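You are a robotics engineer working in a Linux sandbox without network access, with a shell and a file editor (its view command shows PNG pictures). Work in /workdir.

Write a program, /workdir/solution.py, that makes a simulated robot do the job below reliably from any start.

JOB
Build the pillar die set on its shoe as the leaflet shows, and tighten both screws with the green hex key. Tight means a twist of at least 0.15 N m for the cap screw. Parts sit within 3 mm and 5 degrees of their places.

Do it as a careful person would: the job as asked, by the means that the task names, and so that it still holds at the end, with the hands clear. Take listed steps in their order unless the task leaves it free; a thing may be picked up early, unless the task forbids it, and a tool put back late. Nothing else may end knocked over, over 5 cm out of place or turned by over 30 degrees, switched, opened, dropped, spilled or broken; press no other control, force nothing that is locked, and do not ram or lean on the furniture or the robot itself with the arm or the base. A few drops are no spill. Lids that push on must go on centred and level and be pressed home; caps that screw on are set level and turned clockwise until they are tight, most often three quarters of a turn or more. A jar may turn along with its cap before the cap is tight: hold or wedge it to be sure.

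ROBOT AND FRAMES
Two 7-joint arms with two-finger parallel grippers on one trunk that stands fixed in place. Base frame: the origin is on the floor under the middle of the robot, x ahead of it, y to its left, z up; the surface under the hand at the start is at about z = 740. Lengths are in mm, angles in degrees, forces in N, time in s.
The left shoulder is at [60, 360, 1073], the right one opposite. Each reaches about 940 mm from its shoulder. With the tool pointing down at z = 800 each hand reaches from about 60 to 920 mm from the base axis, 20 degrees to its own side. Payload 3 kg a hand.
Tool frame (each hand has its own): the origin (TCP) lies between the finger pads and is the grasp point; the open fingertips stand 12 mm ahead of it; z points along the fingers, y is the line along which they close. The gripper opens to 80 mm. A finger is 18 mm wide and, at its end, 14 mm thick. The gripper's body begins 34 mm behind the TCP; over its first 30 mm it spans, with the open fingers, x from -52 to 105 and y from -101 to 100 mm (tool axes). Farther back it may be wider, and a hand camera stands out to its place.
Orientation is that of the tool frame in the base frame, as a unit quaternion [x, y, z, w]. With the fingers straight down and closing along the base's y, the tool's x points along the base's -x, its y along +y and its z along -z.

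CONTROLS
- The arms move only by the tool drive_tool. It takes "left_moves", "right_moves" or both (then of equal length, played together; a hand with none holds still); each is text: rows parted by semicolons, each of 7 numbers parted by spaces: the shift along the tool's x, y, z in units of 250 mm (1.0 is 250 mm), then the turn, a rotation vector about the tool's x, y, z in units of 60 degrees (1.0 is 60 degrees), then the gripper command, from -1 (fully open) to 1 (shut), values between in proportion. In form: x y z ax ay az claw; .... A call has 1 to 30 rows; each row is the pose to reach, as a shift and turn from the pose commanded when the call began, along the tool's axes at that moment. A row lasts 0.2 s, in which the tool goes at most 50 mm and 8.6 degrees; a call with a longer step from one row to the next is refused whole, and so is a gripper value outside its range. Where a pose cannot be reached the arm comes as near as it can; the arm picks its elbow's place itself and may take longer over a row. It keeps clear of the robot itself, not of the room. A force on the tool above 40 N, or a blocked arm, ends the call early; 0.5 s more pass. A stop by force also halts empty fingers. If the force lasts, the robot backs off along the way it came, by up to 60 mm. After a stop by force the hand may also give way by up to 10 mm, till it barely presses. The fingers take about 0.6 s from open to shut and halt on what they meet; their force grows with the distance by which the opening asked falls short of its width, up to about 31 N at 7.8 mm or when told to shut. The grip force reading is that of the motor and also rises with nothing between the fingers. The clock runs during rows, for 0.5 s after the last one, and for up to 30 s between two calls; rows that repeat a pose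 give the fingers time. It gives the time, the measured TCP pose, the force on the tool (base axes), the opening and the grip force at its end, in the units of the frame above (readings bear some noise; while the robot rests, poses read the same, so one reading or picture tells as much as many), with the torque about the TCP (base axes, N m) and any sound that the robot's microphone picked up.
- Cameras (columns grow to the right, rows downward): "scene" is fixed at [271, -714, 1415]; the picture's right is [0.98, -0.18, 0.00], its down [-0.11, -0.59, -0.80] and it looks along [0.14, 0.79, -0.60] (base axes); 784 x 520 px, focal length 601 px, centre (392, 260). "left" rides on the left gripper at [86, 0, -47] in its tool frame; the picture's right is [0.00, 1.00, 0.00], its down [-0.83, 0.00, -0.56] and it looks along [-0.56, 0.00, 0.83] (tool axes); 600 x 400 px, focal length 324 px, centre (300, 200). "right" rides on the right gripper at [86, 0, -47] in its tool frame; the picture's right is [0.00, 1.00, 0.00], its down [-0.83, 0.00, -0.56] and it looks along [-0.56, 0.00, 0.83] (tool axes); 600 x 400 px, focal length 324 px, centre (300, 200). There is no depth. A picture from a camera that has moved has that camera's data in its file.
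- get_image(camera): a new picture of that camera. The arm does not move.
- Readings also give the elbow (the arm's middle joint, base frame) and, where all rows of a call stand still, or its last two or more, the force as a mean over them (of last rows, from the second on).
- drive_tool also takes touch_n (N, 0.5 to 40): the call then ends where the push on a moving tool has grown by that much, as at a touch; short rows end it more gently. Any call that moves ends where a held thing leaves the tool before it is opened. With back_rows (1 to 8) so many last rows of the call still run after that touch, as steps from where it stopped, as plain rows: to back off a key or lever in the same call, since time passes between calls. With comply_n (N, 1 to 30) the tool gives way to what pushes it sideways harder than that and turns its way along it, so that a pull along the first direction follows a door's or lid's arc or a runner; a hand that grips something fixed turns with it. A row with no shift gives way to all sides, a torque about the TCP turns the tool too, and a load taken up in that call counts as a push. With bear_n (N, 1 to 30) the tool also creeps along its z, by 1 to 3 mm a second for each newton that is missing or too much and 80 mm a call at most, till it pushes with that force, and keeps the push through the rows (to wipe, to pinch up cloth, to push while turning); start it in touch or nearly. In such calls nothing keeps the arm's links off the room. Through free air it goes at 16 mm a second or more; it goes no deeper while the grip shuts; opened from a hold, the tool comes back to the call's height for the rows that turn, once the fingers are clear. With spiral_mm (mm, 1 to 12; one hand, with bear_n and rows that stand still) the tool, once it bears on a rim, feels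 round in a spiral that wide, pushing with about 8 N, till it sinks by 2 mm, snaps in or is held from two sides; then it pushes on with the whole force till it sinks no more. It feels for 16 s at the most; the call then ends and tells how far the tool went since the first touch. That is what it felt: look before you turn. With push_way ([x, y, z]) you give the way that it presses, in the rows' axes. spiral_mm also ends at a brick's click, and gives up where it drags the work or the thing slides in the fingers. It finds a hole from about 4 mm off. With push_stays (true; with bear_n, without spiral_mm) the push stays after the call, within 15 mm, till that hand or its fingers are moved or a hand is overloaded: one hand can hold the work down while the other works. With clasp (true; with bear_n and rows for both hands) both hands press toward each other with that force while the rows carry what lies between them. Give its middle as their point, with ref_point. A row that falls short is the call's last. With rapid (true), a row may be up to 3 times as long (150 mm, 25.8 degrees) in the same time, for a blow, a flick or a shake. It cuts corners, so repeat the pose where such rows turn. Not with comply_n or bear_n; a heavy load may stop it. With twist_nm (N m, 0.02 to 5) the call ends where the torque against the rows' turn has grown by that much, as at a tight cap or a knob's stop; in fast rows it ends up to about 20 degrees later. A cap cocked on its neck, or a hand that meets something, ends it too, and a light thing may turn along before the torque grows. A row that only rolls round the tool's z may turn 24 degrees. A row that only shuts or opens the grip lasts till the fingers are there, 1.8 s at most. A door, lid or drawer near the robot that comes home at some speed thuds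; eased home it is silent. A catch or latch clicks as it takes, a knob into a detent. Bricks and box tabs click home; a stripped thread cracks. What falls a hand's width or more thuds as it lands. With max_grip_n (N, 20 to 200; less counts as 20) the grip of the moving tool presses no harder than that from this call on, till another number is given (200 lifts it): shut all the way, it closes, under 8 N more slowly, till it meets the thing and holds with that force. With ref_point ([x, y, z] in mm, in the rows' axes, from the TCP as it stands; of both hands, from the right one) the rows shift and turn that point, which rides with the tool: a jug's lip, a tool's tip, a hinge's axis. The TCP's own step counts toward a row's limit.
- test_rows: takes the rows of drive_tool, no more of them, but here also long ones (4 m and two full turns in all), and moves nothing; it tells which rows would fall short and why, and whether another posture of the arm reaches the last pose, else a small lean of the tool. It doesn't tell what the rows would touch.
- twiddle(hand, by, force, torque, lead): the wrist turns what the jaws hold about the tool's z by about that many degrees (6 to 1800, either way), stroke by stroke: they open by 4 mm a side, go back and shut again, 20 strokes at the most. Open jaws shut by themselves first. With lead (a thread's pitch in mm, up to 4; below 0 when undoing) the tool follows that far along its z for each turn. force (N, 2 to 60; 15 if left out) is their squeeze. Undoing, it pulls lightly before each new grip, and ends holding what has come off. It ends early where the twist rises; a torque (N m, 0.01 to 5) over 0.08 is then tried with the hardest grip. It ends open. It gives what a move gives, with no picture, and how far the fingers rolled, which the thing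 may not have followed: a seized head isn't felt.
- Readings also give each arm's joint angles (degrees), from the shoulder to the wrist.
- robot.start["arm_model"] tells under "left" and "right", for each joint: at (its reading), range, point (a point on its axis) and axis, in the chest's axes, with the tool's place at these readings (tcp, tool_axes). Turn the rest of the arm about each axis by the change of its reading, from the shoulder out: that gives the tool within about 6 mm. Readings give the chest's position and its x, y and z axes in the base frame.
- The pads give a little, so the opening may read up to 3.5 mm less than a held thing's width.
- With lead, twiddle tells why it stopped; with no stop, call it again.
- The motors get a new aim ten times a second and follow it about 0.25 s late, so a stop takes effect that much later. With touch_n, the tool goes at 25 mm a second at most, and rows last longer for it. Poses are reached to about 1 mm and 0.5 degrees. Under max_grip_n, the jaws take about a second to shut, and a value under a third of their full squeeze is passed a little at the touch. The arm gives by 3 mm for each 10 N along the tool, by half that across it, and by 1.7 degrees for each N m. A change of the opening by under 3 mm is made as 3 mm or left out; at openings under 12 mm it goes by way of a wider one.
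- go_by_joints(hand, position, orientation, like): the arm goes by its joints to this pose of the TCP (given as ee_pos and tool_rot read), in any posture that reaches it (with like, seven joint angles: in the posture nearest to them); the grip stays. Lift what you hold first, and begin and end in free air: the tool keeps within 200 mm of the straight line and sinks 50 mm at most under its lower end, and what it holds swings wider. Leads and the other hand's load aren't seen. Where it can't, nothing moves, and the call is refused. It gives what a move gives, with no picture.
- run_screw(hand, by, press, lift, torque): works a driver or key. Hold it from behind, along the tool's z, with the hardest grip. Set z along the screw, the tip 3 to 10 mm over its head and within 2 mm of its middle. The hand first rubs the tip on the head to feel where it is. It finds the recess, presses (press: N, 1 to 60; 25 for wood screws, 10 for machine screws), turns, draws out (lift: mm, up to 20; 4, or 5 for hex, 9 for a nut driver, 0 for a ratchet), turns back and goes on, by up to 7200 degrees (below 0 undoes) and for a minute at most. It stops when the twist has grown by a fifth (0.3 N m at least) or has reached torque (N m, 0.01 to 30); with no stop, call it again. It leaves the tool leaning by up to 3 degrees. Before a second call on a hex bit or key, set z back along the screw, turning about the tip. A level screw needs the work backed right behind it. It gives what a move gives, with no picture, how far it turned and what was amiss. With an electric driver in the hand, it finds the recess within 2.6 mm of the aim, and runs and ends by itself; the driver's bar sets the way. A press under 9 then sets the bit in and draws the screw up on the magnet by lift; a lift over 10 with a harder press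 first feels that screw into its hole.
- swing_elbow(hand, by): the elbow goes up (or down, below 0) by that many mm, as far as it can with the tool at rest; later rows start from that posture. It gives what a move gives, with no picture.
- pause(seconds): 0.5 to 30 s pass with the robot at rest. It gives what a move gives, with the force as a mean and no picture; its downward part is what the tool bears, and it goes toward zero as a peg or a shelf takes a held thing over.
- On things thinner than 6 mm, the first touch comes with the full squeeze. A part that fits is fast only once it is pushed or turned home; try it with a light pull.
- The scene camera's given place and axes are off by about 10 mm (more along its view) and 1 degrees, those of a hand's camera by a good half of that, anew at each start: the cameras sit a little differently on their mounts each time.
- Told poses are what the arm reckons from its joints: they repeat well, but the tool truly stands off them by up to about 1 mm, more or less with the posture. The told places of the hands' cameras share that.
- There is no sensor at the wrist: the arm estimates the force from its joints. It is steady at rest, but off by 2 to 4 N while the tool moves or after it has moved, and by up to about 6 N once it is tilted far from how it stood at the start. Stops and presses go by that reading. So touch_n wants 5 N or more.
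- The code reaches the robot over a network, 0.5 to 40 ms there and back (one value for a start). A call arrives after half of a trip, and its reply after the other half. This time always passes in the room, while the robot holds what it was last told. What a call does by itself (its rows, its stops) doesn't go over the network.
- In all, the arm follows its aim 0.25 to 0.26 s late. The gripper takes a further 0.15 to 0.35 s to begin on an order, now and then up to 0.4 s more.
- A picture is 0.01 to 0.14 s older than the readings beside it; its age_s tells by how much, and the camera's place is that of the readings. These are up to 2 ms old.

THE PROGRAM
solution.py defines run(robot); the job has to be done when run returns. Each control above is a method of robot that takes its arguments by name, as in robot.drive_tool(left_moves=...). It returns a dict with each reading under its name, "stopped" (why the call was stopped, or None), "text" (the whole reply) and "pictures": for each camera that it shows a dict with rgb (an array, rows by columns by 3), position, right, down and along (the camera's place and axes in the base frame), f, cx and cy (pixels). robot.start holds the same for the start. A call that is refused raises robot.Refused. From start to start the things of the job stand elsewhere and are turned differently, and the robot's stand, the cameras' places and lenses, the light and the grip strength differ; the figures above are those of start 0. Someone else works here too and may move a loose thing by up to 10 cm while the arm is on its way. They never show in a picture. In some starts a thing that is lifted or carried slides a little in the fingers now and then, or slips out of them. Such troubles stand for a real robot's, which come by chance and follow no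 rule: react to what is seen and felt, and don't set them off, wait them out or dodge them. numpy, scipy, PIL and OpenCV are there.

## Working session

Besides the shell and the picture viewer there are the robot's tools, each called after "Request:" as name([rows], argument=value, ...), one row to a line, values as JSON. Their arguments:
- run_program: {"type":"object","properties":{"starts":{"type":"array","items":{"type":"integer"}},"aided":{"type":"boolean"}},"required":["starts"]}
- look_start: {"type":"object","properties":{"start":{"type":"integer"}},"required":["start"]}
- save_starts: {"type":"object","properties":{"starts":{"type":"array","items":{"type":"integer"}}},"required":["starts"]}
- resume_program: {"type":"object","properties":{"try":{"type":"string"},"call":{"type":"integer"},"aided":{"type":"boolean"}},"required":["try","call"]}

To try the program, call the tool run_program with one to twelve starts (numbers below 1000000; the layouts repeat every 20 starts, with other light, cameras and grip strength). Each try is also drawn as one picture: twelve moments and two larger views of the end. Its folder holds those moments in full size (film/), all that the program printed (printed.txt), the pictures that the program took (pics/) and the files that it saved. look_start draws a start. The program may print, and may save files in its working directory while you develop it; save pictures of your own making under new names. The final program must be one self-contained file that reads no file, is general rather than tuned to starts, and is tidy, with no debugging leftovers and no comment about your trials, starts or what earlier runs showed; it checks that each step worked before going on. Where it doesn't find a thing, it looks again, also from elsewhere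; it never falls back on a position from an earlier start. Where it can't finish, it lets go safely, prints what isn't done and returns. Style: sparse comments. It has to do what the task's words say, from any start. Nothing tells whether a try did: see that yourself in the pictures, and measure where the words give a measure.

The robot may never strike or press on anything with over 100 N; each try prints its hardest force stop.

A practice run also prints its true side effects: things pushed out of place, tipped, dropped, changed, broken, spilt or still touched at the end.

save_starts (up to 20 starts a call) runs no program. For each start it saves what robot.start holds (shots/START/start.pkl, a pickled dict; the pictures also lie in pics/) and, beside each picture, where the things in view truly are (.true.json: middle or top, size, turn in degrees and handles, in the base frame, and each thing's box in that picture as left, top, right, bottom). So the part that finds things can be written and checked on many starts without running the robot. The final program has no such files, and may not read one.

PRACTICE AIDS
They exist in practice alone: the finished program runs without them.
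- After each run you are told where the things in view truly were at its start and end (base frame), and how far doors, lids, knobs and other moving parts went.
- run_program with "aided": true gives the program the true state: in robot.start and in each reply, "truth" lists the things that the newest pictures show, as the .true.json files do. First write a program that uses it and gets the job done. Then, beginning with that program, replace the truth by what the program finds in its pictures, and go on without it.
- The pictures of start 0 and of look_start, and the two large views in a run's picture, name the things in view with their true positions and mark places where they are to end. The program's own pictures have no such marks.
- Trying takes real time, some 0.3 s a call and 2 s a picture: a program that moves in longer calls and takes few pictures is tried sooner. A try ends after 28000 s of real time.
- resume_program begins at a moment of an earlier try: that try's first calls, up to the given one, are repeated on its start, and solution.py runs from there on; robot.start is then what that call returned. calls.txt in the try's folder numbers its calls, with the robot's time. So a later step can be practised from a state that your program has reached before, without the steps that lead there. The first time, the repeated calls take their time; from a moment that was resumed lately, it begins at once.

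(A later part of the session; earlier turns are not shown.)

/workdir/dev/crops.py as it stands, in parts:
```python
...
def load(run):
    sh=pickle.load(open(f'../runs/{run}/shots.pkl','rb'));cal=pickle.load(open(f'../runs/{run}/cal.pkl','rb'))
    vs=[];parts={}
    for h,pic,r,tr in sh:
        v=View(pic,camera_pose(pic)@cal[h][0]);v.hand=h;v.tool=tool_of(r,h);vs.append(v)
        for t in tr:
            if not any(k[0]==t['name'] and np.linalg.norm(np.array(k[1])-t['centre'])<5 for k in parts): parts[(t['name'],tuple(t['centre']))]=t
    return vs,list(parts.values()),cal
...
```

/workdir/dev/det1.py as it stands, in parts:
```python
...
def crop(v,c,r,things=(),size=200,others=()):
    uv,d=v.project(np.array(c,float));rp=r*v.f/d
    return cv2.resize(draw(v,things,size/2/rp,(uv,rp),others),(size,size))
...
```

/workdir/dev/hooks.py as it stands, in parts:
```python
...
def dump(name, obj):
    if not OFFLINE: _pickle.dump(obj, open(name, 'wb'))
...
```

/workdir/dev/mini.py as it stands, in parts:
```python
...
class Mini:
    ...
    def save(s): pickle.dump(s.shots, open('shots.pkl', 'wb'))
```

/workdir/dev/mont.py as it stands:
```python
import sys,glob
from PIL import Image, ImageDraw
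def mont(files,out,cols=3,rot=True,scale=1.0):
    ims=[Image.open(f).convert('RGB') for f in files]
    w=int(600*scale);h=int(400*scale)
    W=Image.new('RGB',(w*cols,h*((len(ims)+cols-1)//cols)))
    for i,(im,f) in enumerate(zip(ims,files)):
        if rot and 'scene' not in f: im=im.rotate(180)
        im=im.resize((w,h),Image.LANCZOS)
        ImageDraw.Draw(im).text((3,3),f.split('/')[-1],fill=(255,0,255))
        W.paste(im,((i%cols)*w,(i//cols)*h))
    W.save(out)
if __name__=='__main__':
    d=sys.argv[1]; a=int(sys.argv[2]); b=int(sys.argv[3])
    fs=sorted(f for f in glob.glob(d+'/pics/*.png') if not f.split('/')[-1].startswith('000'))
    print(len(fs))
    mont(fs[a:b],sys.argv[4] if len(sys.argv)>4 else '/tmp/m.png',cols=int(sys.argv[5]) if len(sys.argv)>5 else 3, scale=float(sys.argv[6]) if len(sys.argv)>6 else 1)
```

Request:
run_program(starts=[220,223,225,227,228,231,232,234,235,238])

```text
start 220: the program ran to its end; ended at 1515 s after 977 calls; force stops 0; side effects: none; picture: runs/031_start220/film.png
truly, at the start (base frame, mm): guide pillar middle [607.0, 272.0, 809.0], turned -90.0 degrees; dowel middle [607.0, 187.0, 775.0], turned -90.0 degrees; urethane spring middle [551.0, 255.0, 777.0], turned -169.0 degrees; guide bush middle [407.0, 268.0, 767.0], turned -123.0 degrees; guide pillar middle [607.0, 227.0, 809.0], turned -90.0 degrees; dowel middle [607.0, 153.0, 775.0], turned -90.0 degrees; urethane spring middle [487.0, 209.0, 777.0], turned 63.0 degrees; guide bush middle [565.0, 139.0, 767.0], turned -100.0 degrees; die plate middle [372.0, -14.0, 757.0], turned -104.0 degrees; die button middle [387.0, 90.0, 762.0], turned 75.0 degrees; stripper bridge middle [518.0, -290.0, 757.0], turned 58.0 degrees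; blue top plate middle [597.0, 10.0, 759.0], turned -90.0 degrees; headed punch middle [387.0, -133.0, 774.0], turned -57.0 degrees; shank plate middle [432.0, -221.0, 771.0], turned -1.0 degrees; cap screw middle [616.0, 121.0, 757.0], turned -75.0 degrees; cap screw middle [627.0, -105.0, 757.0], turned -142.0 degrees
truly, at the end (base frame, mm): guide pillar middle [480.0, -54.0, 811.0], turned -59.0 degrees; urethane spring middle [480.0, -54.0, 799.0], turned 81.0 degrees; guide bush middle [481.0, 74.0, 839.0], turned -138.0 degrees; guide pillar middle [480.0, 74.0, 811.0], turned 122.0 degrees; urethane spring middle [481.0, 74.0, 799.0], turned 85.0 degrees; guide bush middle [480.0, -54.0, 839.0], turned -120.0 degrees; die plate middle [480.0, 10.0, 780.0], turned 89.0 degrees; die button middle [480.0, 10.0, 784.0], turned 47.0 degrees; stripper bridge middle [481.0, 10.0, 795.0], turned 89.0 degrees; blue top plate middle [480.0, 10.0, 837.0], turned -90.0 degrees; shank plate middle [480.0, 10.0, 863.0], turned -90.0 degrees; cap screw middle [480.0, 37.0, 852.0], turned 7.0 degrees; cap screw middle [480.0, -17.0, 852.0], turned 135.0 degrees; green hex key middle [607.0, -251.0, 818.0], turned 0.0 degrees; die shoe middle [480.0, 10.0, 763.0], turned -90.0 degrees; pillar set board middle [505.0, 10.0, 763.0], turned -90.0 degrees
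The die set is built and both screws are tight.

start 223: the program ran to its end; ended at 1320 s after 880 calls; force stops 0; side effects: none; picture: runs/031_start223/film.png
truly, at the start (base frame, mm): guide pillar middle [707.0, 272.0, 809.0], turned -90.0 degrees; dowel middle [707.0, 187.0, 775.0], turned -90.0 degrees; urethane spring middle [635.0, 268.0, 777.0], turned -90.0 degrees; guide bush middle [573.0, 268.0, 767.0], turned -90.0 degrees; guide pillar middle [707.0, 227.0, 809.0], turned -90.0 degrees; dowel middle [707.0, 153.0, 775.0], turned -90.0 degrees; urethane spring middle [649.0, 179.0, 777.0], turned -147.0 degrees; guide bush middle [489.0, 30.0, 767.0], turned 104.0 degrees; die plate middle [494.0, 251.0, 758.0], turned -31.0 degrees; die button middle [456.0, 138.0, 751.0], turned 92.0 degrees; stripper bridge middle [535.0, -261.0, 761.0], turned 66.0 degrees; blue top plate middle [697.0, 10.0, 759.0], turned -90.0 degrees; headed punch middle [672.0, -222.0, 774.0], turned 171.0 degrees; shank plate middle [615.0, -141.0, 771.0], turned 69.0 degrees; cap screw middle [745.0, 69.0, 751.0], turned 14.0 degrees; cap screw middle [678.0, -127.0, 758.0], turned -15.0 degrees
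truly, at the end (base frame, mm): guide pillar middle [579.0, -54.0, 811.0], turned 121.0 degrees; urethane spring middle [579.0, -54.0, 799.0], turned 65.0 degrees; guide bush middle [579.0, -54.0, 839.0], turned -71.0 degrees; guide pillar middle [580.0, 74.0, 811.0], turned -180.0 degrees; urethane spring middle [580.0, 74.0, 799.0], turned -149.0 degrees; guide bush middle [579.0, 74.0, 839.0], turned 30.0 degrees; die plate middle [580.0, 9.0, 780.0], turned 90.0 degrees; blue top plate middle [579.0, 10.0, 837.0], turned -90.0 degrees; shank plate middle [580.0, 11.0, 863.0], turned 90.0 degrees; cap screw middle [579.0, -17.0, 852.0], turned -46.0 degrees; cap screw middle [579.0, 37.0, 852.0], turned 5.0 degrees; green hex key middle [708.0, -255.0, 818.0], turned 0.0 degrees; die shoe middle [580.0, 10.0, 763.0], turned -90.0 degrees; pillar set board middle [605.0, 10.0, 763.0], turned -90.0 degrees
The die set is built and both screws are tight.

start 225: the program ran to its end; ended at 1806 s after 1180 calls; force stops 0; side effects: none; picture: runs/031_start225/film.png
truly, at the start (base frame, mm): guide pillar middle [557.0, 172.0, 809.0], turned -90.0 degrees; dowel middle [557.0, 87.0, 775.0], turned -90.0 degrees; urethane spring middle [434.0, 86.0, 777.0], turned 75.0 degrees; guide bush middle [495.0, 182.0, 767.0], turned 105.0 degrees; guide pillar middle [557.0, 127.0, 809.0], turned -90.0 degrees; dowel middle [557.0, 53.0, 775.0], turned -90.0 degrees; urethane spring middle [507.0, 69.0, 777.0], turned 95.0 degrees; guide bush middle [326.0, 13.0, 767.0], turned -161.0 degrees; die plate middle [357.0, 115.0, 758.0], turned -90.0 degrees; die button middle [335.0, 224.0, 751.0], turned 2.0 degrees; stripper bridge middle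 [333.0, -310.0, 757.0], turned -148.0 degrees; blue top plate middle [547.0, -90.0, 759.0], turned -90.0 degrees; headed punch middle [450.0, -202.0, 774.0], turned 130.0 degrees; shank plate middle [482.0, -354.0, 771.0], turned 82.0 degrees; cap screw middle [384.0, -212.0, 757.0], turned 7.0 degrees; cap screw middle [507.0, -224.0, 757.0], turned 106.0 degrees
truly, at the end (base frame, mm): guide pillar middle [431.0, -25.0, 811.0], turned -121.0 degrees; urethane spring middle [431.0, -25.0, 799.0], turned 23.0 degrees; guide bush middle [431.0, -26.0, 839.0], turned 144.0 degrees; guide pillar middle [430.0, -154.0, 811.0], turned -163.0 degrees; guide bush middle [429.0, -154.0, 839.0], turned -171.0 degrees; die plate middle [430.0, -89.0, 780.0], turned 90.0 degrees; blue top plate middle [430.0, -90.0, 837.0], turned -91.0 degrees; shank plate middle [430.0, -90.0, 863.0], turned 89.0 degrees; cap screw middle [430.0, -117.0, 852.0], turned 147.0 degrees; cap screw middle [430.0, -63.0, 852.0], turned 22.0 degrees; green hex key middle [557.0, -351.0, 818.0], turned -1.0 degrees; pillar die set leaflet middle [730.0, 19.0, 873.0], turned -97.0 degrees; die shoe middle [430.0, -89.0, 763.0], turned -90.0 degrees; pillar set board middle [455.0, -90.0, 763.0], turned -90.0 degrees
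The die set is built and both screws are tight.

start 227: the program ran to its end; ended at 1604 s after 1062 calls; force stops 0; side effects: none; picture: runs/031_start227/film.png
truly, at the start (base frame, mm): guide pillar middle [557.0, 322.0, 809.0], turned -90.0 degrees; dowel middle [557.0, 237.0, 775.0], turned -90.0 degrees; urethane spring middle [332.0, 55.0, 777.0], turned -92.0 degrees; guide bush middle [423.0, 318.0, 767.0], turned -90.0 degrees; guide pillar middle [557.0, 277.0, 809.0], turned -90.0 degrees; dowel middle [557.0, 203.0, 775.0], turned -90.0 degrees; urethane spring middle [350.0, 228.0, 777.0], turned 37.0 degrees; guide bush middle [435.0, 181.0, 767.0], turned 6.0 degrees; die plate middle [327.0, 358.0, 756.0], turned 66.0 degrees; die button middle [331.0, 171.0, 762.0], turned 166.0 degrees; stripper bridge middle [327.0, -74.0, 761.0], turned -87.0 degrees; blue top plate middle [547.0, 60.0, 759.0], turned -90.0 degrees; headed punch middle [596.0, -127.0, 762.0], turned -147.0 degrees; shank plate middle [460.0, -83.0, 771.0], turned -115.0 degrees; cap screw middle [394.0, -245.0, 745.0], turned 25.0 degrees; cap screw middle [421.0, -191.0, 757.0], turned -176.0 degrees
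truly, at the end (base frame, mm): guide pillar middle [430.0, -4.0, 811.0], turned 147.0 degrees; urethane spring middle [431.0, 124.0, 799.0], turned 30.0 degrees; guide bush middle [430.0, 124.0, 839.0], turned -75.0 degrees; guide pillar middle [430.0, 124.0, 811.0], turned 48.0 degrees; urethane spring middle [429.0, -4.0, 799.0], turned 80.0 degrees; guide bush middle [431.0, -4.0, 839.0], turned -2.0 degrees; die plate middle [430.0, 59.0, 780.0], turned -90.0 degrees; die button middle [430.0, 59.0, 784.0], turned -159.0 degrees; stripper bridge middle [429.0, 59.0, 795.0], turned -90.0 degrees; blue top plate middle [430.0, 60.0, 837.0], turned -89.0 degrees; shank plate middle [430.0, 60.0, 863.0], turned -90.0 degrees; cap screw middle [431.0, 33.0, 852.0], turned -31.0 degrees; cap screw middle [430.0, 87.0, 852.0], turned 34.0 degrees; green hex key middle [555.0, -204.0, 818.0], turned 0.0 degrees; pillar die set leaflet middle [754.0, 148.0, 873.0], turned -78.0 degrees; pillar set board middle [455.0, 60.0, 763.0], turned -90.0 degrees
The die set is built and both screws are tight.

start 228: the program ran to its end; ended at 1490 s after 971 calls; force stops 0; side effects: none; picture: runs/031_start228/film.png
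truly, at the start (base frame, mm): guide pillar middle [557.0, 272.0, 809.0], turned -90.0 degrees; dowel middle [557.0, 187.0, 775.0], turned -90.0 degrees; urethane spring middle [485.0, 268.0, 777.0], turned -90.0 degrees; guide bush middle [338.0, 103.0, 767.0], turned 138.0 degrees; guide pillar middle [557.0, 227.0, 809.0], turned -90.0 degrees; dowel middle [557.0, 153.0, 775.0], turned -90.0 degrees; urethane spring middle [451.0, 222.0, 777.0], turned -13.0 degrees; guide bush middle [510.0, 151.0, 767.0], turned 77.0 degrees; die plate middle [329.0, 234.0, 758.0], turned -70.0 degrees; die button middle [358.0, 40.0, 762.0], turned -17.0 degrees; stripper bridge middle [314.0, -91.0, 757.0], turned 171.0 degrees; blue top plate middle [547.0, 10.0, 759.0], turned -90.0 degrees; headed punch middle [301.0, -253.0, 748.0], turned 82.0 degrees; shank plate middle [475.0, -254.0, 771.0], turned -87.0 degrees; cap screw middle [320.0, -224.0, 752.0], turned -145.0 degrees; cap screw middle [592.0, 100.0, 745.0], turned 41.0 degrees
truly, at the end (base frame, mm): guide pillar middle [430.0, -54.0, 811.0], turned -126.0 degrees; urethane spring middle [429.0, -54.0, 799.0], turned -71.0 degrees; guide bush middle [430.0, 74.0, 839.0], turned 136.0 degrees; guide pillar middle [430.0, 74.0, 811.0], turned 124.0 degrees; urethane spring middle [431.0, 74.0, 799.0], turned -57.0 degrees; guide bush middle [430.0, -54.0, 839.0], turned 11.0 degrees; die plate middle [430.0, 10.0, 780.0], turned -90.0 degrees; stripper bridge middle [430.0, 10.0, 795.0], turned 90.0 degrees; blue top plate middle [430.0, 10.0, 837.0], turned -89.0 degrees; shank plate middle [430.0, 10.0, 863.0], turned 90.0 degrees; cap screw middle [429.0, 37.0, 852.0], turned -29.0 degrees; cap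 screw middle [430.0, -17.0, 852.0], turned -79.0 degrees; green hex key middle [555.0, -253.0, 818.0], turned -1.0 degrees; die shoe middle [430.0, 10.0, 763.0], turned -90.0 degrees; pillar set board middle [455.0, 10.0, 763.0], turned -90.0 degrees; pillar die set leaflet middle [758.0, 65.0, 873.0], turned -102.0 degrees
The die set is built and both screws are tight.

start 231: the program ran to its end; ended at 1362 s after 889 calls; force stops 0; side effects: none; picture: runs/031_start231/film.png
truly, at the start (base frame, mm): guide pillar middle [657.0, 172.0, 809.0], turned -90.0 degrees; dowel middle [657.0, 87.0, 775.0], turned -90.0 degrees; urethane spring middle [595.0, 198.0, 777.0], turned -150.0 degrees; guide bush middle [579.0, 42.0, 767.0], turned 52.0 degrees; guide pillar middle [657.0, 127.0, 809.0], turned -90.0 degrees; dowel middle [657.0, 53.0, 775.0], turned -90.0 degrees; urethane spring middle [585.0, 106.0, 777.0], turned -90.0 degrees; guide bush middle [537.0, 160.0, 767.0], turned 85.0 degrees; die plate middle [417.0, 88.0, 756.0], turned -65.0 degrees; die button middle [496.0, 37.0, 762.0], turned -76.0 degrees; stripper bridge middle [529.0, -391.0, 757.0], turned 102.0 degrees; blue top plate middle [647.0, -90.0, 759.0], turned -90.0 degrees; headed punch middle [576.0, -387.0, 762.0], turned 65.0 degrees; shank plate middle [427.0, -190.0, 771.0], turned -103.0 degrees; cap screw middle [537.0, -226.0, 757.0], turned -165.0 degrees; cap screw middle [593.0, -412.0, 745.0], turned -176.0 degrees
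truly, at the end (base frame, mm): guide pillar middle [530.0, -154.0, 811.0], turned -32.0 degrees; urethane spring middle [531.0, -25.0, 799.0], turned -106.0 degrees; guide bush middle [530.0, -154.0, 839.0], turned 21.0 degrees; guide pillar middle [530.0, -26.0, 811.0], turned -169.0 degrees; urethane spring middle [530.0, -153.0, 799.0], turned -24.0 degrees; guide bush middle [531.0, -26.0, 839.0], turned 100.0 degrees; die plate middle [530.0, -90.0, 780.0], turned -90.0 degrees; stripper bridge middle [531.0, -90.0, 795.0], turned -90.0 degrees; blue top plate middle [530.0, -90.0, 837.0], turned -90.0 degrees; shank plate middle [530.0, -90.0, 863.0], turned -90.0 degrees; cap screw middle [530.0, -117.0, 852.0], turned -65.0 degrees; cap screw middle [530.0, -63.0, 852.0], turned 61.0 degrees; green hex key middle [658.0, -351.0, 818.0], turned 0.0 degrees; die shoe middle [530.0, -90.0, 763.0], turned -90.0 degrees; pillar set board middle [555.0, -90.0, 763.0], turned -90.0 degrees; pillar die set leaflet middle [806.0, -109.0, 873.0], turned -90.0 degrees
The die set is built and both screws are tight.

start 232: the program ran to its end; ended at 1603 s after 1066 calls; force stops 0; side effects: none; picture: runs/031_start232/film.png
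truly, at the start (base frame, mm): guide pillar middle [757.0, 222.0, 809.0], turned -90.0 degrees; dowel middle [757.0, 137.0, 775.0], turned -90.0 degrees; urethane spring middle [713.0, 165.0, 777.0], turned -53.0 degrees; guide bush middle [627.0, 229.0, 767.0], turned -117.0 degrees; guide pillar middle [757.0, 177.0, 809.0], turned -90.0 degrees; dowel middle [757.0, 103.0, 775.0], turned -90.0 degrees; urethane spring middle [561.0, 85.0, 777.0], turned -73.0 degrees; guide bush middle [623.0, 156.0, 767.0], turned -90.0 degrees; die plate middle [540.0, 261.0, 755.0], turned 171.0 degrees; die button middle [763.0, 69.0, 762.0], turned 12.0 degrees; stripper bridge middle [525.0, -3.0, 757.0], turned 41.0 degrees; blue top plate middle [747.0, -40.0, 759.0], turned -90.0 degrees; headed punch middle [619.0, 109.0, 774.0], turned 117.0 degrees; shank plate middle [646.0, -288.0, 771.0], turned 13.0 degrees; cap screw middle [564.0, -132.0, 757.0], turned 143.0 degrees; cap screw middle [504.0, -341.0, 745.0], turned 6.0 degrees
truly, at the end (base frame, mm): guide pillar middle [630.0, -104.0, 811.0], turned -77.0 degrees; urethane spring middle [631.0, 24.0, 799.0], turned -72.0 degrees; guide bush middle [632.0, 25.0, 839.0], turned -124.0 degrees; guide pillar middle [631.0, 24.0, 811.0], turned -14.0 degrees; urethane spring middle [629.0, -104.0, 799.0], turned -24.0 degrees; guide bush middle [629.0, -103.0, 839.0], turned 27.0 degrees; die plate middle [630.0, -40.0, 780.0], turned 90.0 degrees; blue top plate middle [630.0, -40.0, 837.0], turned -91.0 degrees; shank plate middle [630.0, -40.0, 863.0], turned 90.0 degrees; cap screw middle [631.0, -13.0, 852.0], turned 37.0 degrees; cap screw middle [630.0, -67.0, 852.0], turned 112.0 degrees; green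 hex key middle [758.0, -302.0, 818.0], turned -179.0 degrees; die shoe middle [630.0, -40.0, 763.0], turned -90.0 degrees; pillar set board middle [655.0, -40.0, 763.0], turned -90.0 degrees
The die set is built and both screws are tight.

start 234: the program ran to its end; ended at 1304 s after 883 calls; force stops 0; side effects: none; picture: runs/031_start234/film.png
truly, at the start (base frame, mm): guide pillar middle [557.0, 322.0, 809.0], turned -90.0 degrees; dowel middle [557.0, 237.0, 775.0], turned -90.0 degrees; urethane spring middle [515.0, 262.0, 777.0], turned -95.0 degrees; guide bush middle [308.0, 382.0, 754.0], turned 21.0 degrees; guide pillar middle [557.0, 277.0, 809.0], turned -90.0 degrees; dowel middle [557.0, 203.0, 775.0], turned -90.0 degrees; urethane spring middle [453.0, 188.0, 777.0], turned 114.0 degrees; guide bush middle [472.0, 311.0, 767.0], turned -101.0 degrees; die plate middle [323.0, 267.0, 758.0], turned -56.0 degrees; die button middle [338.0, 143.0, 762.0], turned 50.0 degrees; stripper bridge middle [330.0, -21.0, 761.0], turned -108.0 degrees; blue top plate middle [547.0, 60.0, 759.0], turned -90.0 degrees; headed punch middle [499.0, 214.0, 774.0], turned -72.0 degrees; shank plate middle [493.0, -124.0, 771.0], turned 9.0 degrees; cap screw middle [352.0, -170.0, 757.0], turned 125.0 degrees; cap screw middle [493.0, -71.0, 757.0], turned 64.0 degrees
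truly, at the end (base frame, mm): guide pillar middle [430.0, -4.0, 811.0], turned -58.0 degrees; urethane spring middle [429.0, -4.0, 799.0], turned 138.0 degrees; guide bush middle [429.0, -4.0, 839.0], turned 141.0 degrees; guide pillar middle [430.0, 124.0, 811.0], turned -16.0 degrees; guide bush middle [430.0, 124.0, 839.0], turned -16.0 degrees; die plate middle [430.0, 60.0, 780.0], turned -90.0 degrees; blue top plate middle [430.0, 60.0, 837.0], turned -90.0 degrees; shank plate middle [430.0, 60.0, 863.0], turned -90.0 degrees; cap screw middle [430.0, 87.0, 852.0], turned 45.0 degrees; cap screw middle [430.0, 33.0, 852.0], turned -41.0 degrees; pillar die set leaflet middle [761.0, -7.0, 873.0], turned -86.0 degrees; green hex key middle [559.0, -206.0, 818.0], turned -1.0 degrees; pillar set board middle [455.0, 60.0, 763.0], turned -90.0 degrees; die shoe middle [430.0, 60.0, 763.0], turned -90.0 degrees
The die set is built and both screws are tight.

start 235: the program ran to its end; ended at 1264 s after 864 calls; force stops 0; side effects: none; picture: runs/031_start235/film.png
truly, at the start (base frame, mm): guide pillar middle [607.0, 222.0, 809.0], turned -90.0 degrees; dowel middle [607.0, 137.0, 775.0], turned -90.0 degrees; urethane spring middle [548.0, 129.0, 777.0], turned 26.0 degrees; guide bush middle [406.0, 243.0, 767.0], turned 50.0 degrees; guide pillar middle [607.0, 177.0, 809.0], turned -90.0 degrees; dowel middle [607.0, 103.0, 775.0], turned -90.0 degrees; urethane spring middle [419.0, 93.0, 777.0], turned -16.0 degrees; guide bush middle [443.0, 162.0, 767.0], turned -98.0 degrees; die plate middle [494.0, 258.0, 756.0], turned -34.0 degrees; die button middle [387.0, -6.0, 762.0], turned -95.0 degrees; stripper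 bridge middle [359.0, -181.0, 752.0], turned 98.0 degrees; blue top plate middle [597.0, -40.0, 759.0], turned -90.0 degrees; headed punch middle [642.0, -239.0, 762.0], turned -96.0 degrees; shank plate middle [458.0, -250.0, 771.0], turned -149.0 degrees; cap screw middle [526.0, -156.0, 757.0], turned 158.0 degrees; cap screw middle [403.0, -57.0, 757.0], turned 75.0 degrees
truly, at the end (base frame, mm): guide pillar middle [479.0, -104.0, 811.0], turned -123.0 degrees; guide bush middle [479.0, -104.0, 839.0], turned -6.0 degrees; guide pillar middle [480.0, 24.0, 811.0], turned 136.0 degrees; urethane spring middle [479.0, -104.0, 799.0], turned -65.0 degrees; guide bush middle [480.0, 24.0, 839.0], turned -61.0 degrees; die plate middle [480.0, -40.0, 780.0], turned -90.0 degrees; blue top plate middle [479.0, -40.0, 837.0], turned -90.0 degrees; shank plate middle [480.0, -40.0, 863.0], turned -90.0 degrees; cap screw middle [479.0, -67.0, 852.0], turned -76.0 degrees; cap screw middle [480.0, -13.0, 852.0], turned 54.0 degrees; green hex key middle [606.0, -305.0, 818.0], turned 0.0 degrees; pillar die set leaflet middle [809.0, -124.0, 873.0], turned -82.0 degrees; pillar set board middle [505.0, -40.0, 763.0], turned -90.0 degrees; die shoe middle [480.0, -40.0, 763.0], turned -90.0 degrees
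The die set is built and both screws are tight.

start 238: the program ran to its end; ended at 1248 s after 837 calls; force stops 0; side effects: none; picture: runs/031_start238/film.png
truly, at the start (base frame, mm): guide pillar middle [557.0, 222.0, 809.0], turned -90.0 degrees; dowel middle [557.0, 137.0, 775.0], turned -90.0 degrees; urethane spring middle [500.0, 104.0, 777.0], turned 72.0 degrees; guide bush middle [468.0, 245.0, 767.0], turned 115.0 degrees; guide pillar middle [557.0, 177.0, 809.0], turned -90.0 degrees; dowel middle [557.0, 103.0, 775.0], turned -90.0 degrees; urethane spring middle [435.0, 117.0, 777.0], turned -46.0 degrees; guide bush middle [367.0, 86.0, 767.0], turned 24.0 degrees; die plate middle [357.0, 212.0, 758.0], turned -76.0 degrees; die button middle [345.0, 38.0, 762.0], turned 111.0 degrees; stripper bridge middle [451.0, -339.0, 757.0], turned 61.0 degrees; blue top plate middle [547.0, -40.0, 759.0], turned -90.0 degrees; headed punch middle [507.0, -337.0, 762.0], turned 58.0 degrees; shank plate middle [364.0, -328.0, 771.0], turned 71.0 degrees; cap screw middle [413.0, -214.0, 757.0], turned 115.0 degrees; cap screw middle [344.0, -87.0, 757.0], turned 55.0 degrees
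truly, at the end (base frame, mm): guide pillar middle [430.0, -104.0, 811.0], turned -45.0 degrees; urethane spring middle [429.0, -104.0, 799.0], turned 78.0 degrees; guide bush middle [431.0, 24.0, 839.0], turned 80.0 degrees; guide pillar middle [430.0, 24.0, 811.0], turned -168.0 degrees; urethane spring middle [431.0, 25.0, 799.0], turned -23.0 degrees; guide bush middle [429.0, -104.0, 839.0], turned 102.0 degrees; die plate middle [430.0, -41.0, 780.0], turned -90.0 degrees; blue top plate middle [430.0, -40.0, 837.0], turned -90.0 degrees; shank plate middle [430.0, -41.0, 863.0], turned 90.0 degrees; cap screw middle [430.0, -13.0, 852.0], turned 43.0 degrees; cap screw middle [430.0, -67.0, 852.0], turned -60.0 degrees; green hex key middle [558.0, -301.0, 818.0], turned 0.0 degrees; pillar die set leaflet middle [718.0, 34.0, 873.0], turned -87.0 degrees; die shoe middle [430.0, -40.0, 763.0], turned -90.0 degrees; pillar set board middle [455.0, -40.0, 763.0], turned -90.0 degrees
The die set is built and both screws are tight.
```

```bash
cd /workdir/dev; export OMP_NUM_THREADS=1; python3 - <<'E'
import glob,json,os,numpy as np
from PIL import Image, ImageDraw
runs=sorted(glob.glob('../runs/031_start*'))
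W=Image.new('RGB',(5*380,2*380))
for i,r in enumerate(runs):
    f=sorted(glob.glob(r+'/film/*.png'))[-1]; im=Image.open(f).convert('RGB')
    c=json.load(open(r+'/pics/000_scene.json'))
    sh={220:(480,10),223:(580,10),225:(430,-90),227:(430,60),228:(430,10),231:(530,-90),232:(630,-40),234:(430,60),235:(480,-40),238:(430,-40)}[int(r[-3:])]
    d=np.array([sh[0]+30,sh[1]-50,810])-c['position']; s=im.size[0]/784
    u=(c['cx']+c['f']*(d@c['right'])/(d@c['along']))*s; v=(c['cy']+c['f']*(d@c['down'])/(d@c['along']))*s
    t=im.crop((int(u-140*s),int(v-140*s),int(u+140*s),int(v+140*s))).resize((380,380),Image.LANCZOS)
    ImageDraw.Draw(t).text((3,3),r[-3:],fill=(255,0,255)); W.paste(t,(i%5*380,i//5*380))
W.save('/tmp/a.png')
E
for r in ../runs/031_start*; do echo $r $(ls $r/pics/*.png | wc -l) $(cut -d' ' -f4 $r/calls.txt | sort | uniq -c | tr '\n' ' '); done; cmp ../solution.py ../runs/031_start220/solution.py && echo same
```

```text
../runs/031_start220 182 476 drive_tool 179 get_image 123 go_by_joints 199 pause
../runs/031_start223 158 443 drive_tool 155 get_image 107 go_by_joints 175 pause
../runs/031_start225 225 527 drive_tool 222 get_image 187 go_by_joints 244 pause
../runs/031_start227 180 565 drive_tool 177 get_image 121 go_by_joints 199 pause
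../runs/031_start228 179 457 drive_tool 176 get_image 134 go_by_joints 198 pause
../runs/031_start231 161 436 drive_tool 158 get_image 119 go_by_joints 176 pause
../runs/031_start232 212 474 drive_tool 209 get_image 153 go_by_joints 230 pause
../runs/031_start234 161 434 drive_tool 158 get_image 111 go_by_joints 178 pause
../runs/031_start235 155 437 drive_tool 152 get_image 103 go_by_joints 172 pause
../runs/031_start238 151 417 drive_tool 148 get_image 105 go_by_joints 167 pause
same
```

View /tmp/a.png

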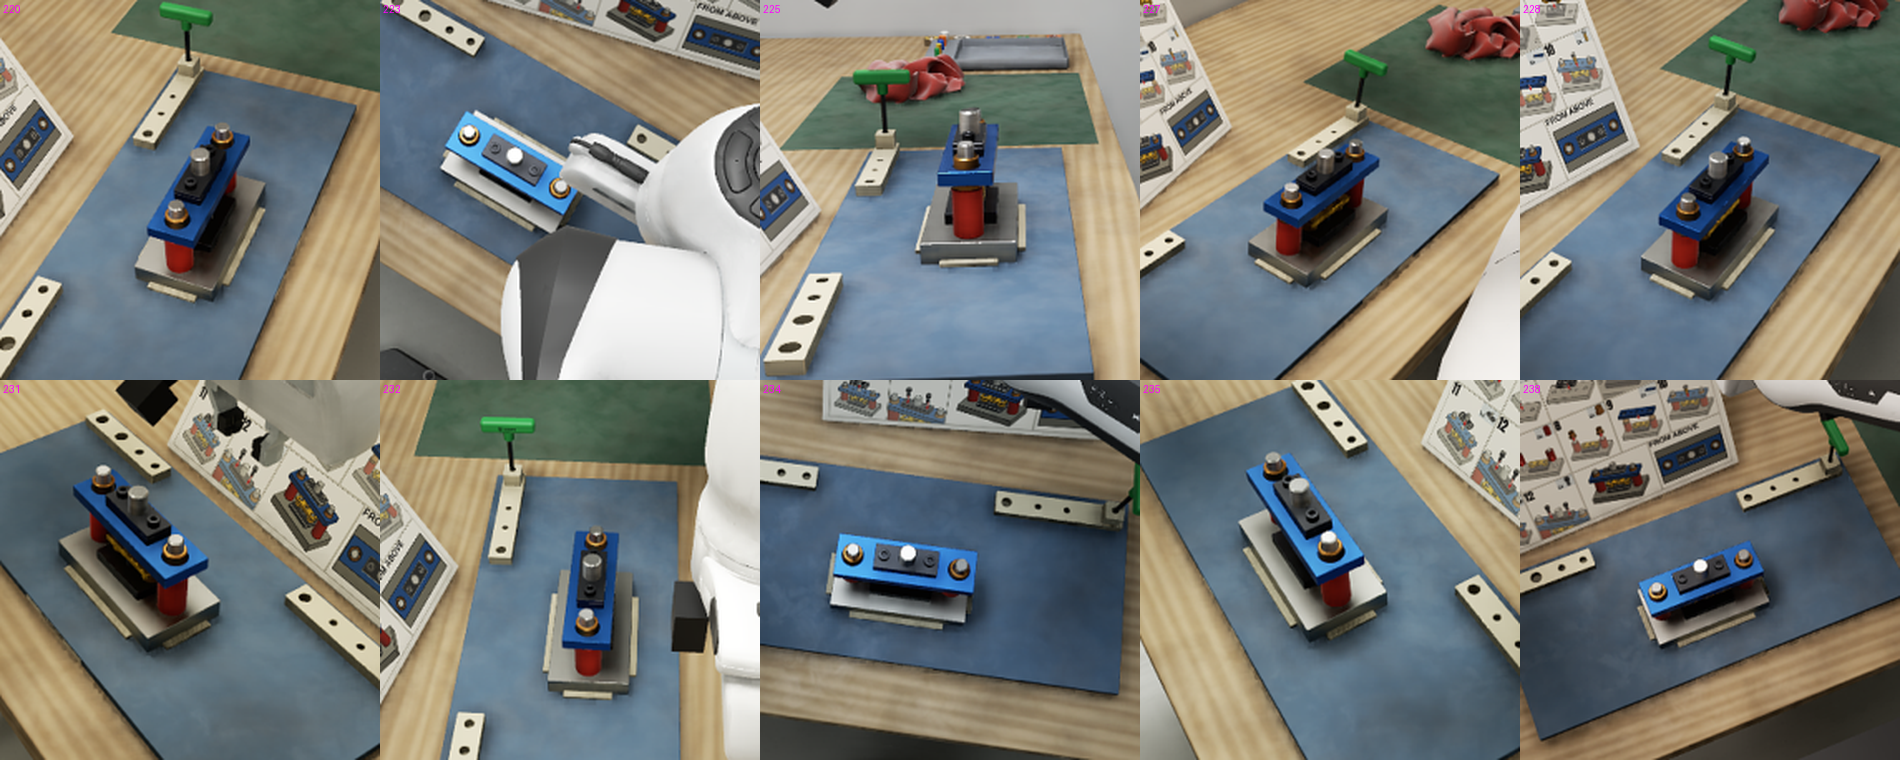

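View /workdir/runs/031_start232/film.png

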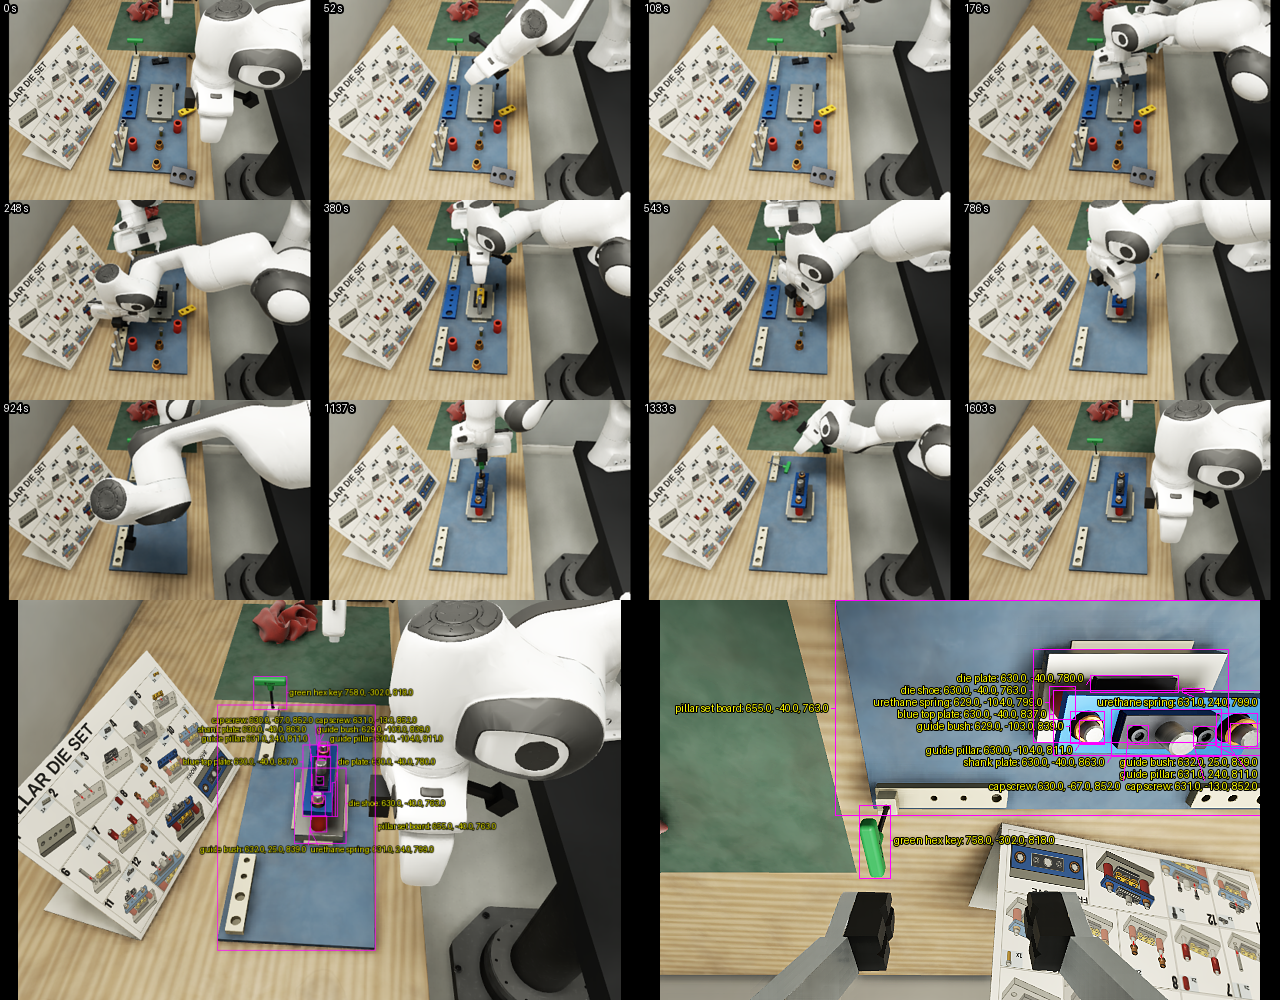

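```bash
cd /workdir/dev; python3 - <<'E'
import glob,re,os
from mont import mont
sel=[]
for r in sorted(glob.glob('../runs/031_start*')):
    rows=[l.split() for l in open(r+'/calls.txt')]; rows=[x for x in rows if len(x)>3]
    s=''.join({'drive_tool':'D','get_image':'I','go_by_joints':'J','pause':'p'}[x[3]] for x in rows)
    pics=sorted((f for f in glob.glob(r+'/pics/*.png') if '/000_' not in f),key=lambda f:int(os.path.basename(f).split('_')[0]))
    out=[]
    for m in re.finditer(r'(?:[JD]{0,3}JD?pI){3,}',s):
        if m.start()>70:
            k=s[:m.start()].count('I'); n=m.group().count('I')
            out.append((float(rows[m.start()][1]),n,os.path.basename(pics[k])))
            sel.append((r[-3:],[pics[k-1],pics[k],pics[k+1]]))
    print(r[-3:],out)
import pickle; pickle.dump(sel,open('/tmp/sel.pkl','wb'))
E
```

```text
220 [(201.6, 3, '156_right.png'), (385.9, 3, '299_left.png'), (735.0, 3, '534_left.png'), (826.4, 4, '597_left.png'), (890.9, 3, '640_left.png'), (922.0, 4, '659_right.png'), (969.5, 4, '689_right.png'), (1036.9, 3, '735_right.png')]
223 [(660.2, 5, '476_right.png'), (802.8, 4, '577_right.png'), (903.5, 4, '644_left.png')]
225 [(338.4, 4, '237_left.png'), (453.4, 16, '324_right.png'), (563.6, 20, '407_right.png'), (696.8, 15, '496_left.png'), (1176.8, 4, '813_right.png'), (1258.9, 4, '866_right.png'), (1316.7, 4, '901_right.png')]
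227 [(829.5, 4, '572_right.png'), (890.6, 3, '617_left.png'), (928.5, 4, '645_right.png'), (984.8, 3, '686_left.png'), (1532.0, 3, '1076_left.png'), (1558.7, 3, '1097_left.png')]
228 [(673.3, 6, '497_right.png'), (752.0, 7, '554_right.png'), (861.4, 3, '621_left.png'), (930.0, 5, '657_right.png'), (993.2, 4, '697_right.png'), (1088.4, 4, '765_left.png'), (1152.3, 3, '805_right.png')]
231 [(295.8, 5, '230_right.png'), (673.3, 3, '479_right.png'), (709.6, 3, '497_right.png'), (750.9, 4, '519_right.png'), (831.5, 4, '573_right.png')]
232 [(738.0, 13, '558_right.png'), (853.9, 4, '639_right.png'), (899.1, 4, '669_right.png'), (1247.5, 4, '927_right.png'), (1321.0, 6, '967_right.png'), (1393.8, 23, '1007_right.png')]
234 [(260.6, 4, '203_left.png'), (626.9, 4, '461_left.png'), (889.2, 4, '649_right.png')]
235 [(694.9, 4, '519_right.png'), (825.3, 4, '614_right.png')]
238 [(548.8, 4, '413_left.png')]
```

```bash
cd /workdir/dev; python3 - <<'E'
import glob,os
from mont import mont
def P(r):
    return sorted((f for f in glob.glob(f'../runs/031_start{r}/pics/*.png') if '/000_' not in f),key=lambda f:int(os.path.basename(f).split('_')[0]))
def near(r,n,a,b):
    p=P(r); k=[i for i,f in enumerate(p) if os.path.basename(f).startswith(str(n)+'_')][0]; return p[k+a:k+b]
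mont(near(232,927,-4,4)+near(232,967,-2,3)+near(232,1007,-2,5),'/tmp/a.png',5,scale=0.6)
mont(near(225,324,-2,3)+near(225,407,-2,3)+near(225,496,-2,3)+near(232,558,-2,3),'/tmp/b.png',5,scale=0.6)
E
```

```text
(no output)
```

View /tmp/a.png

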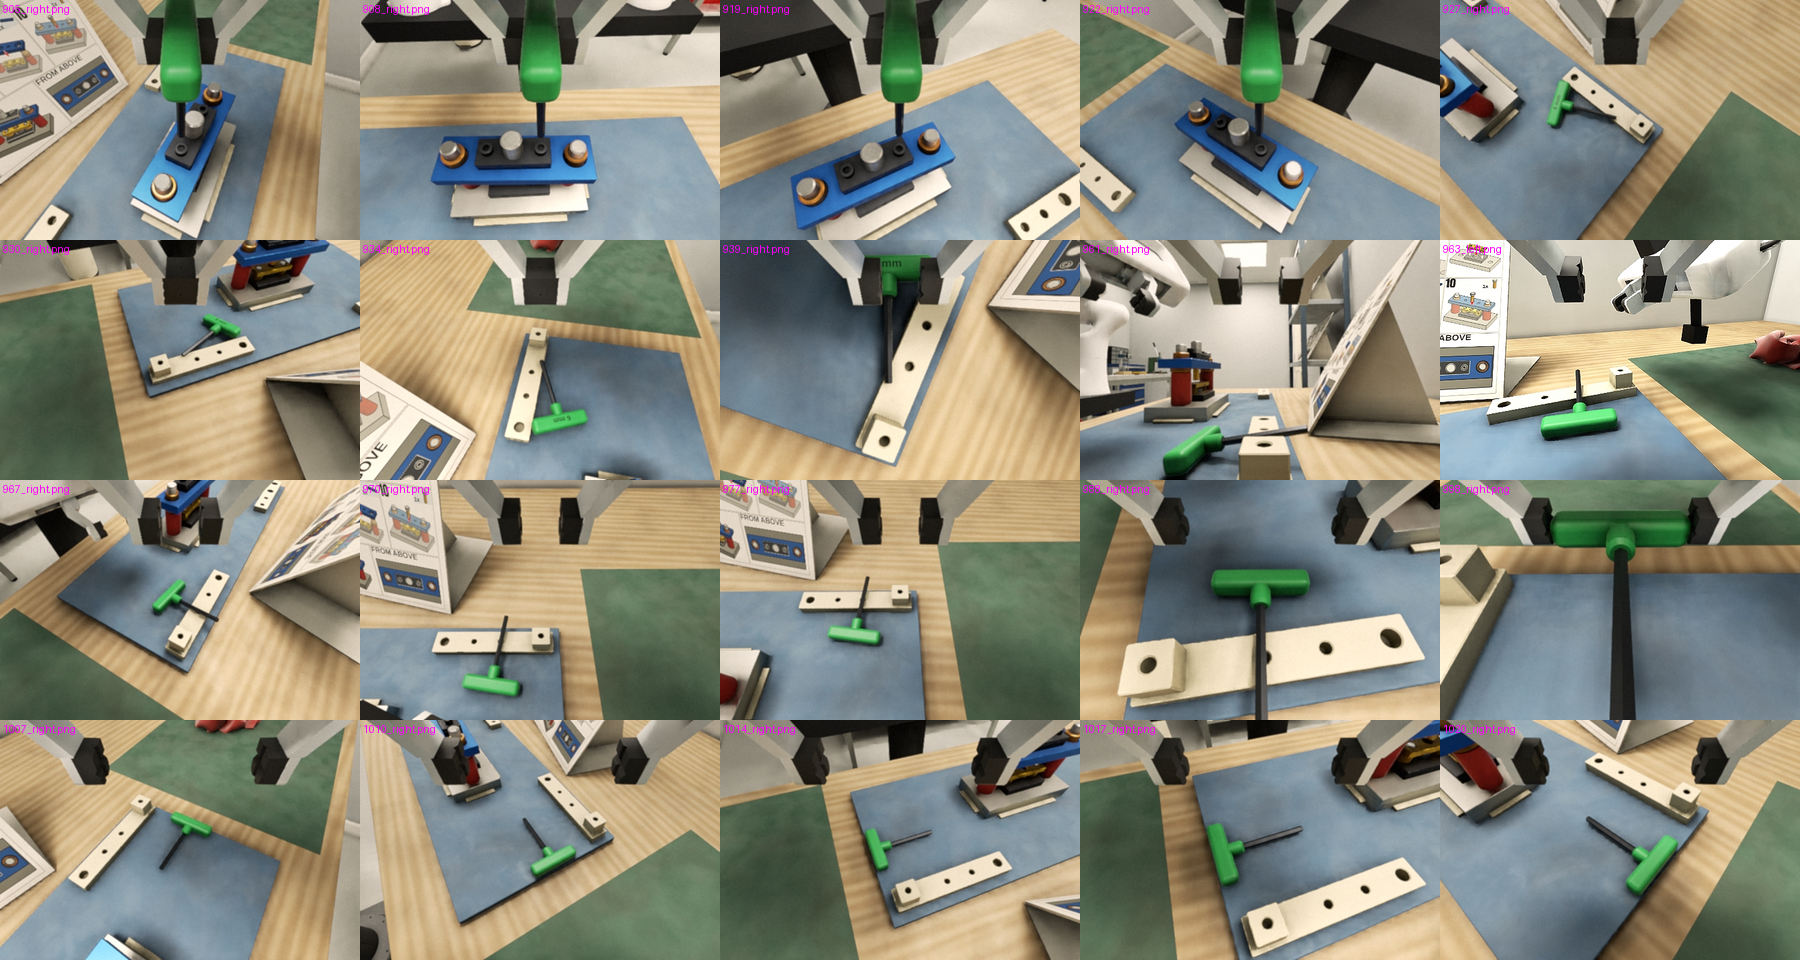

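View /tmp/b.png

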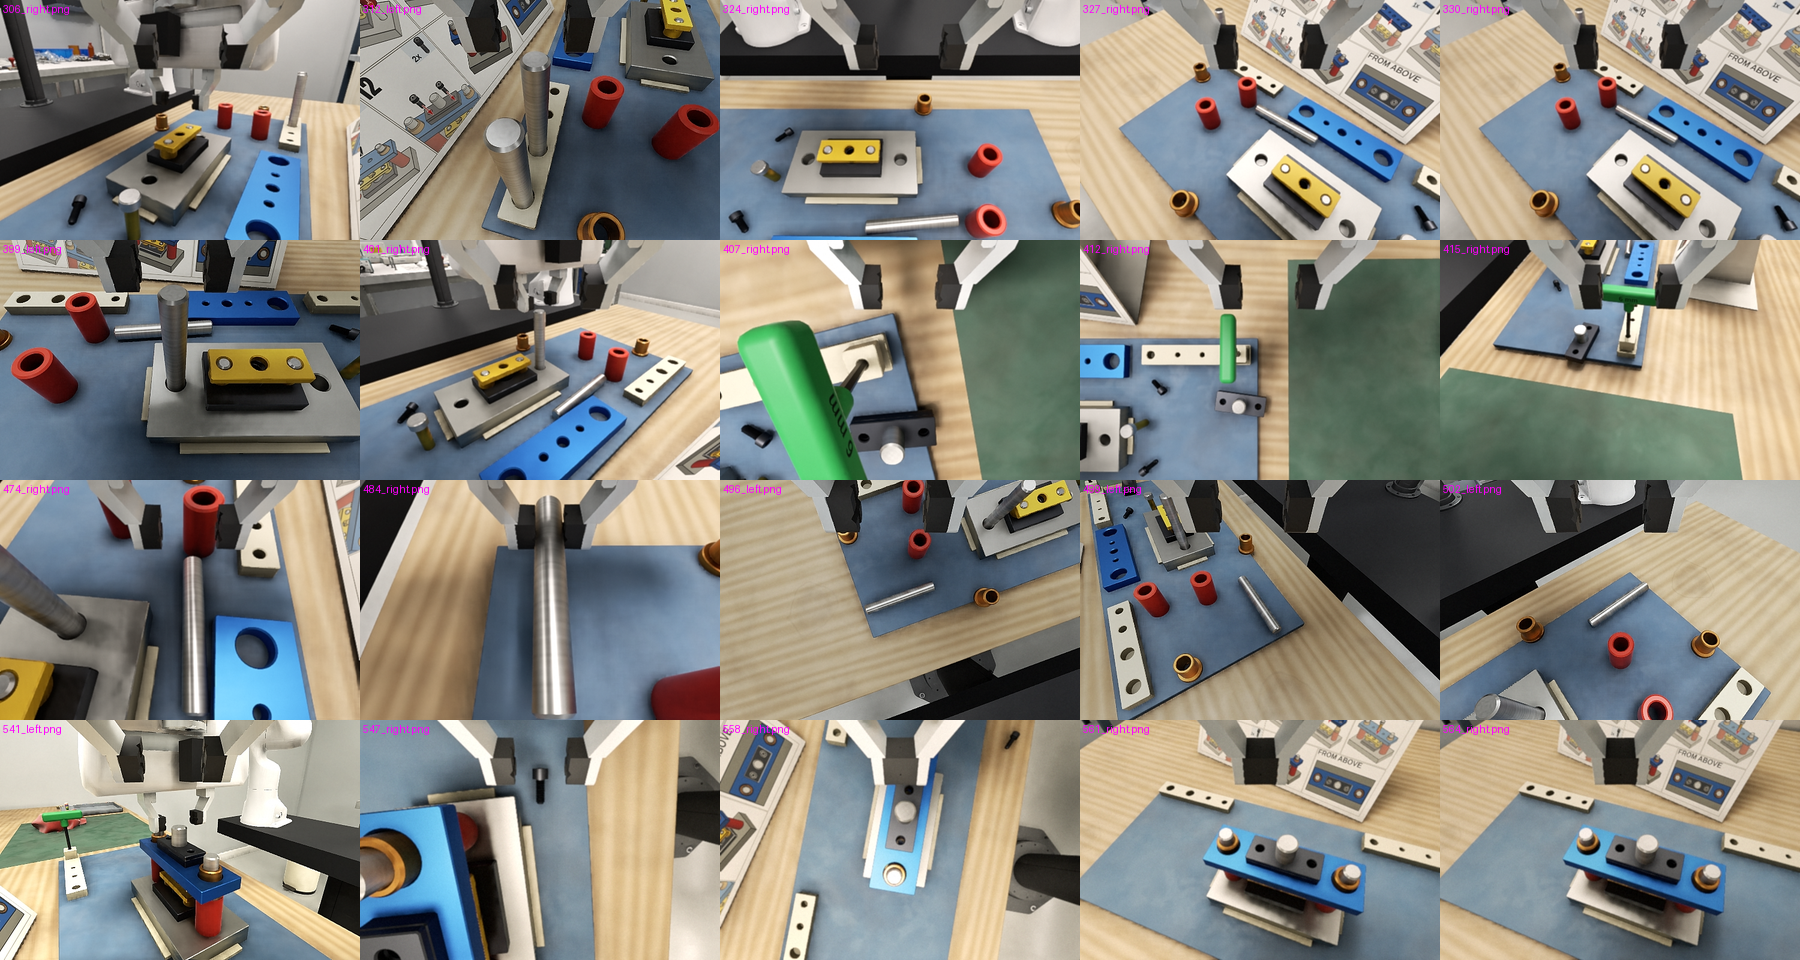

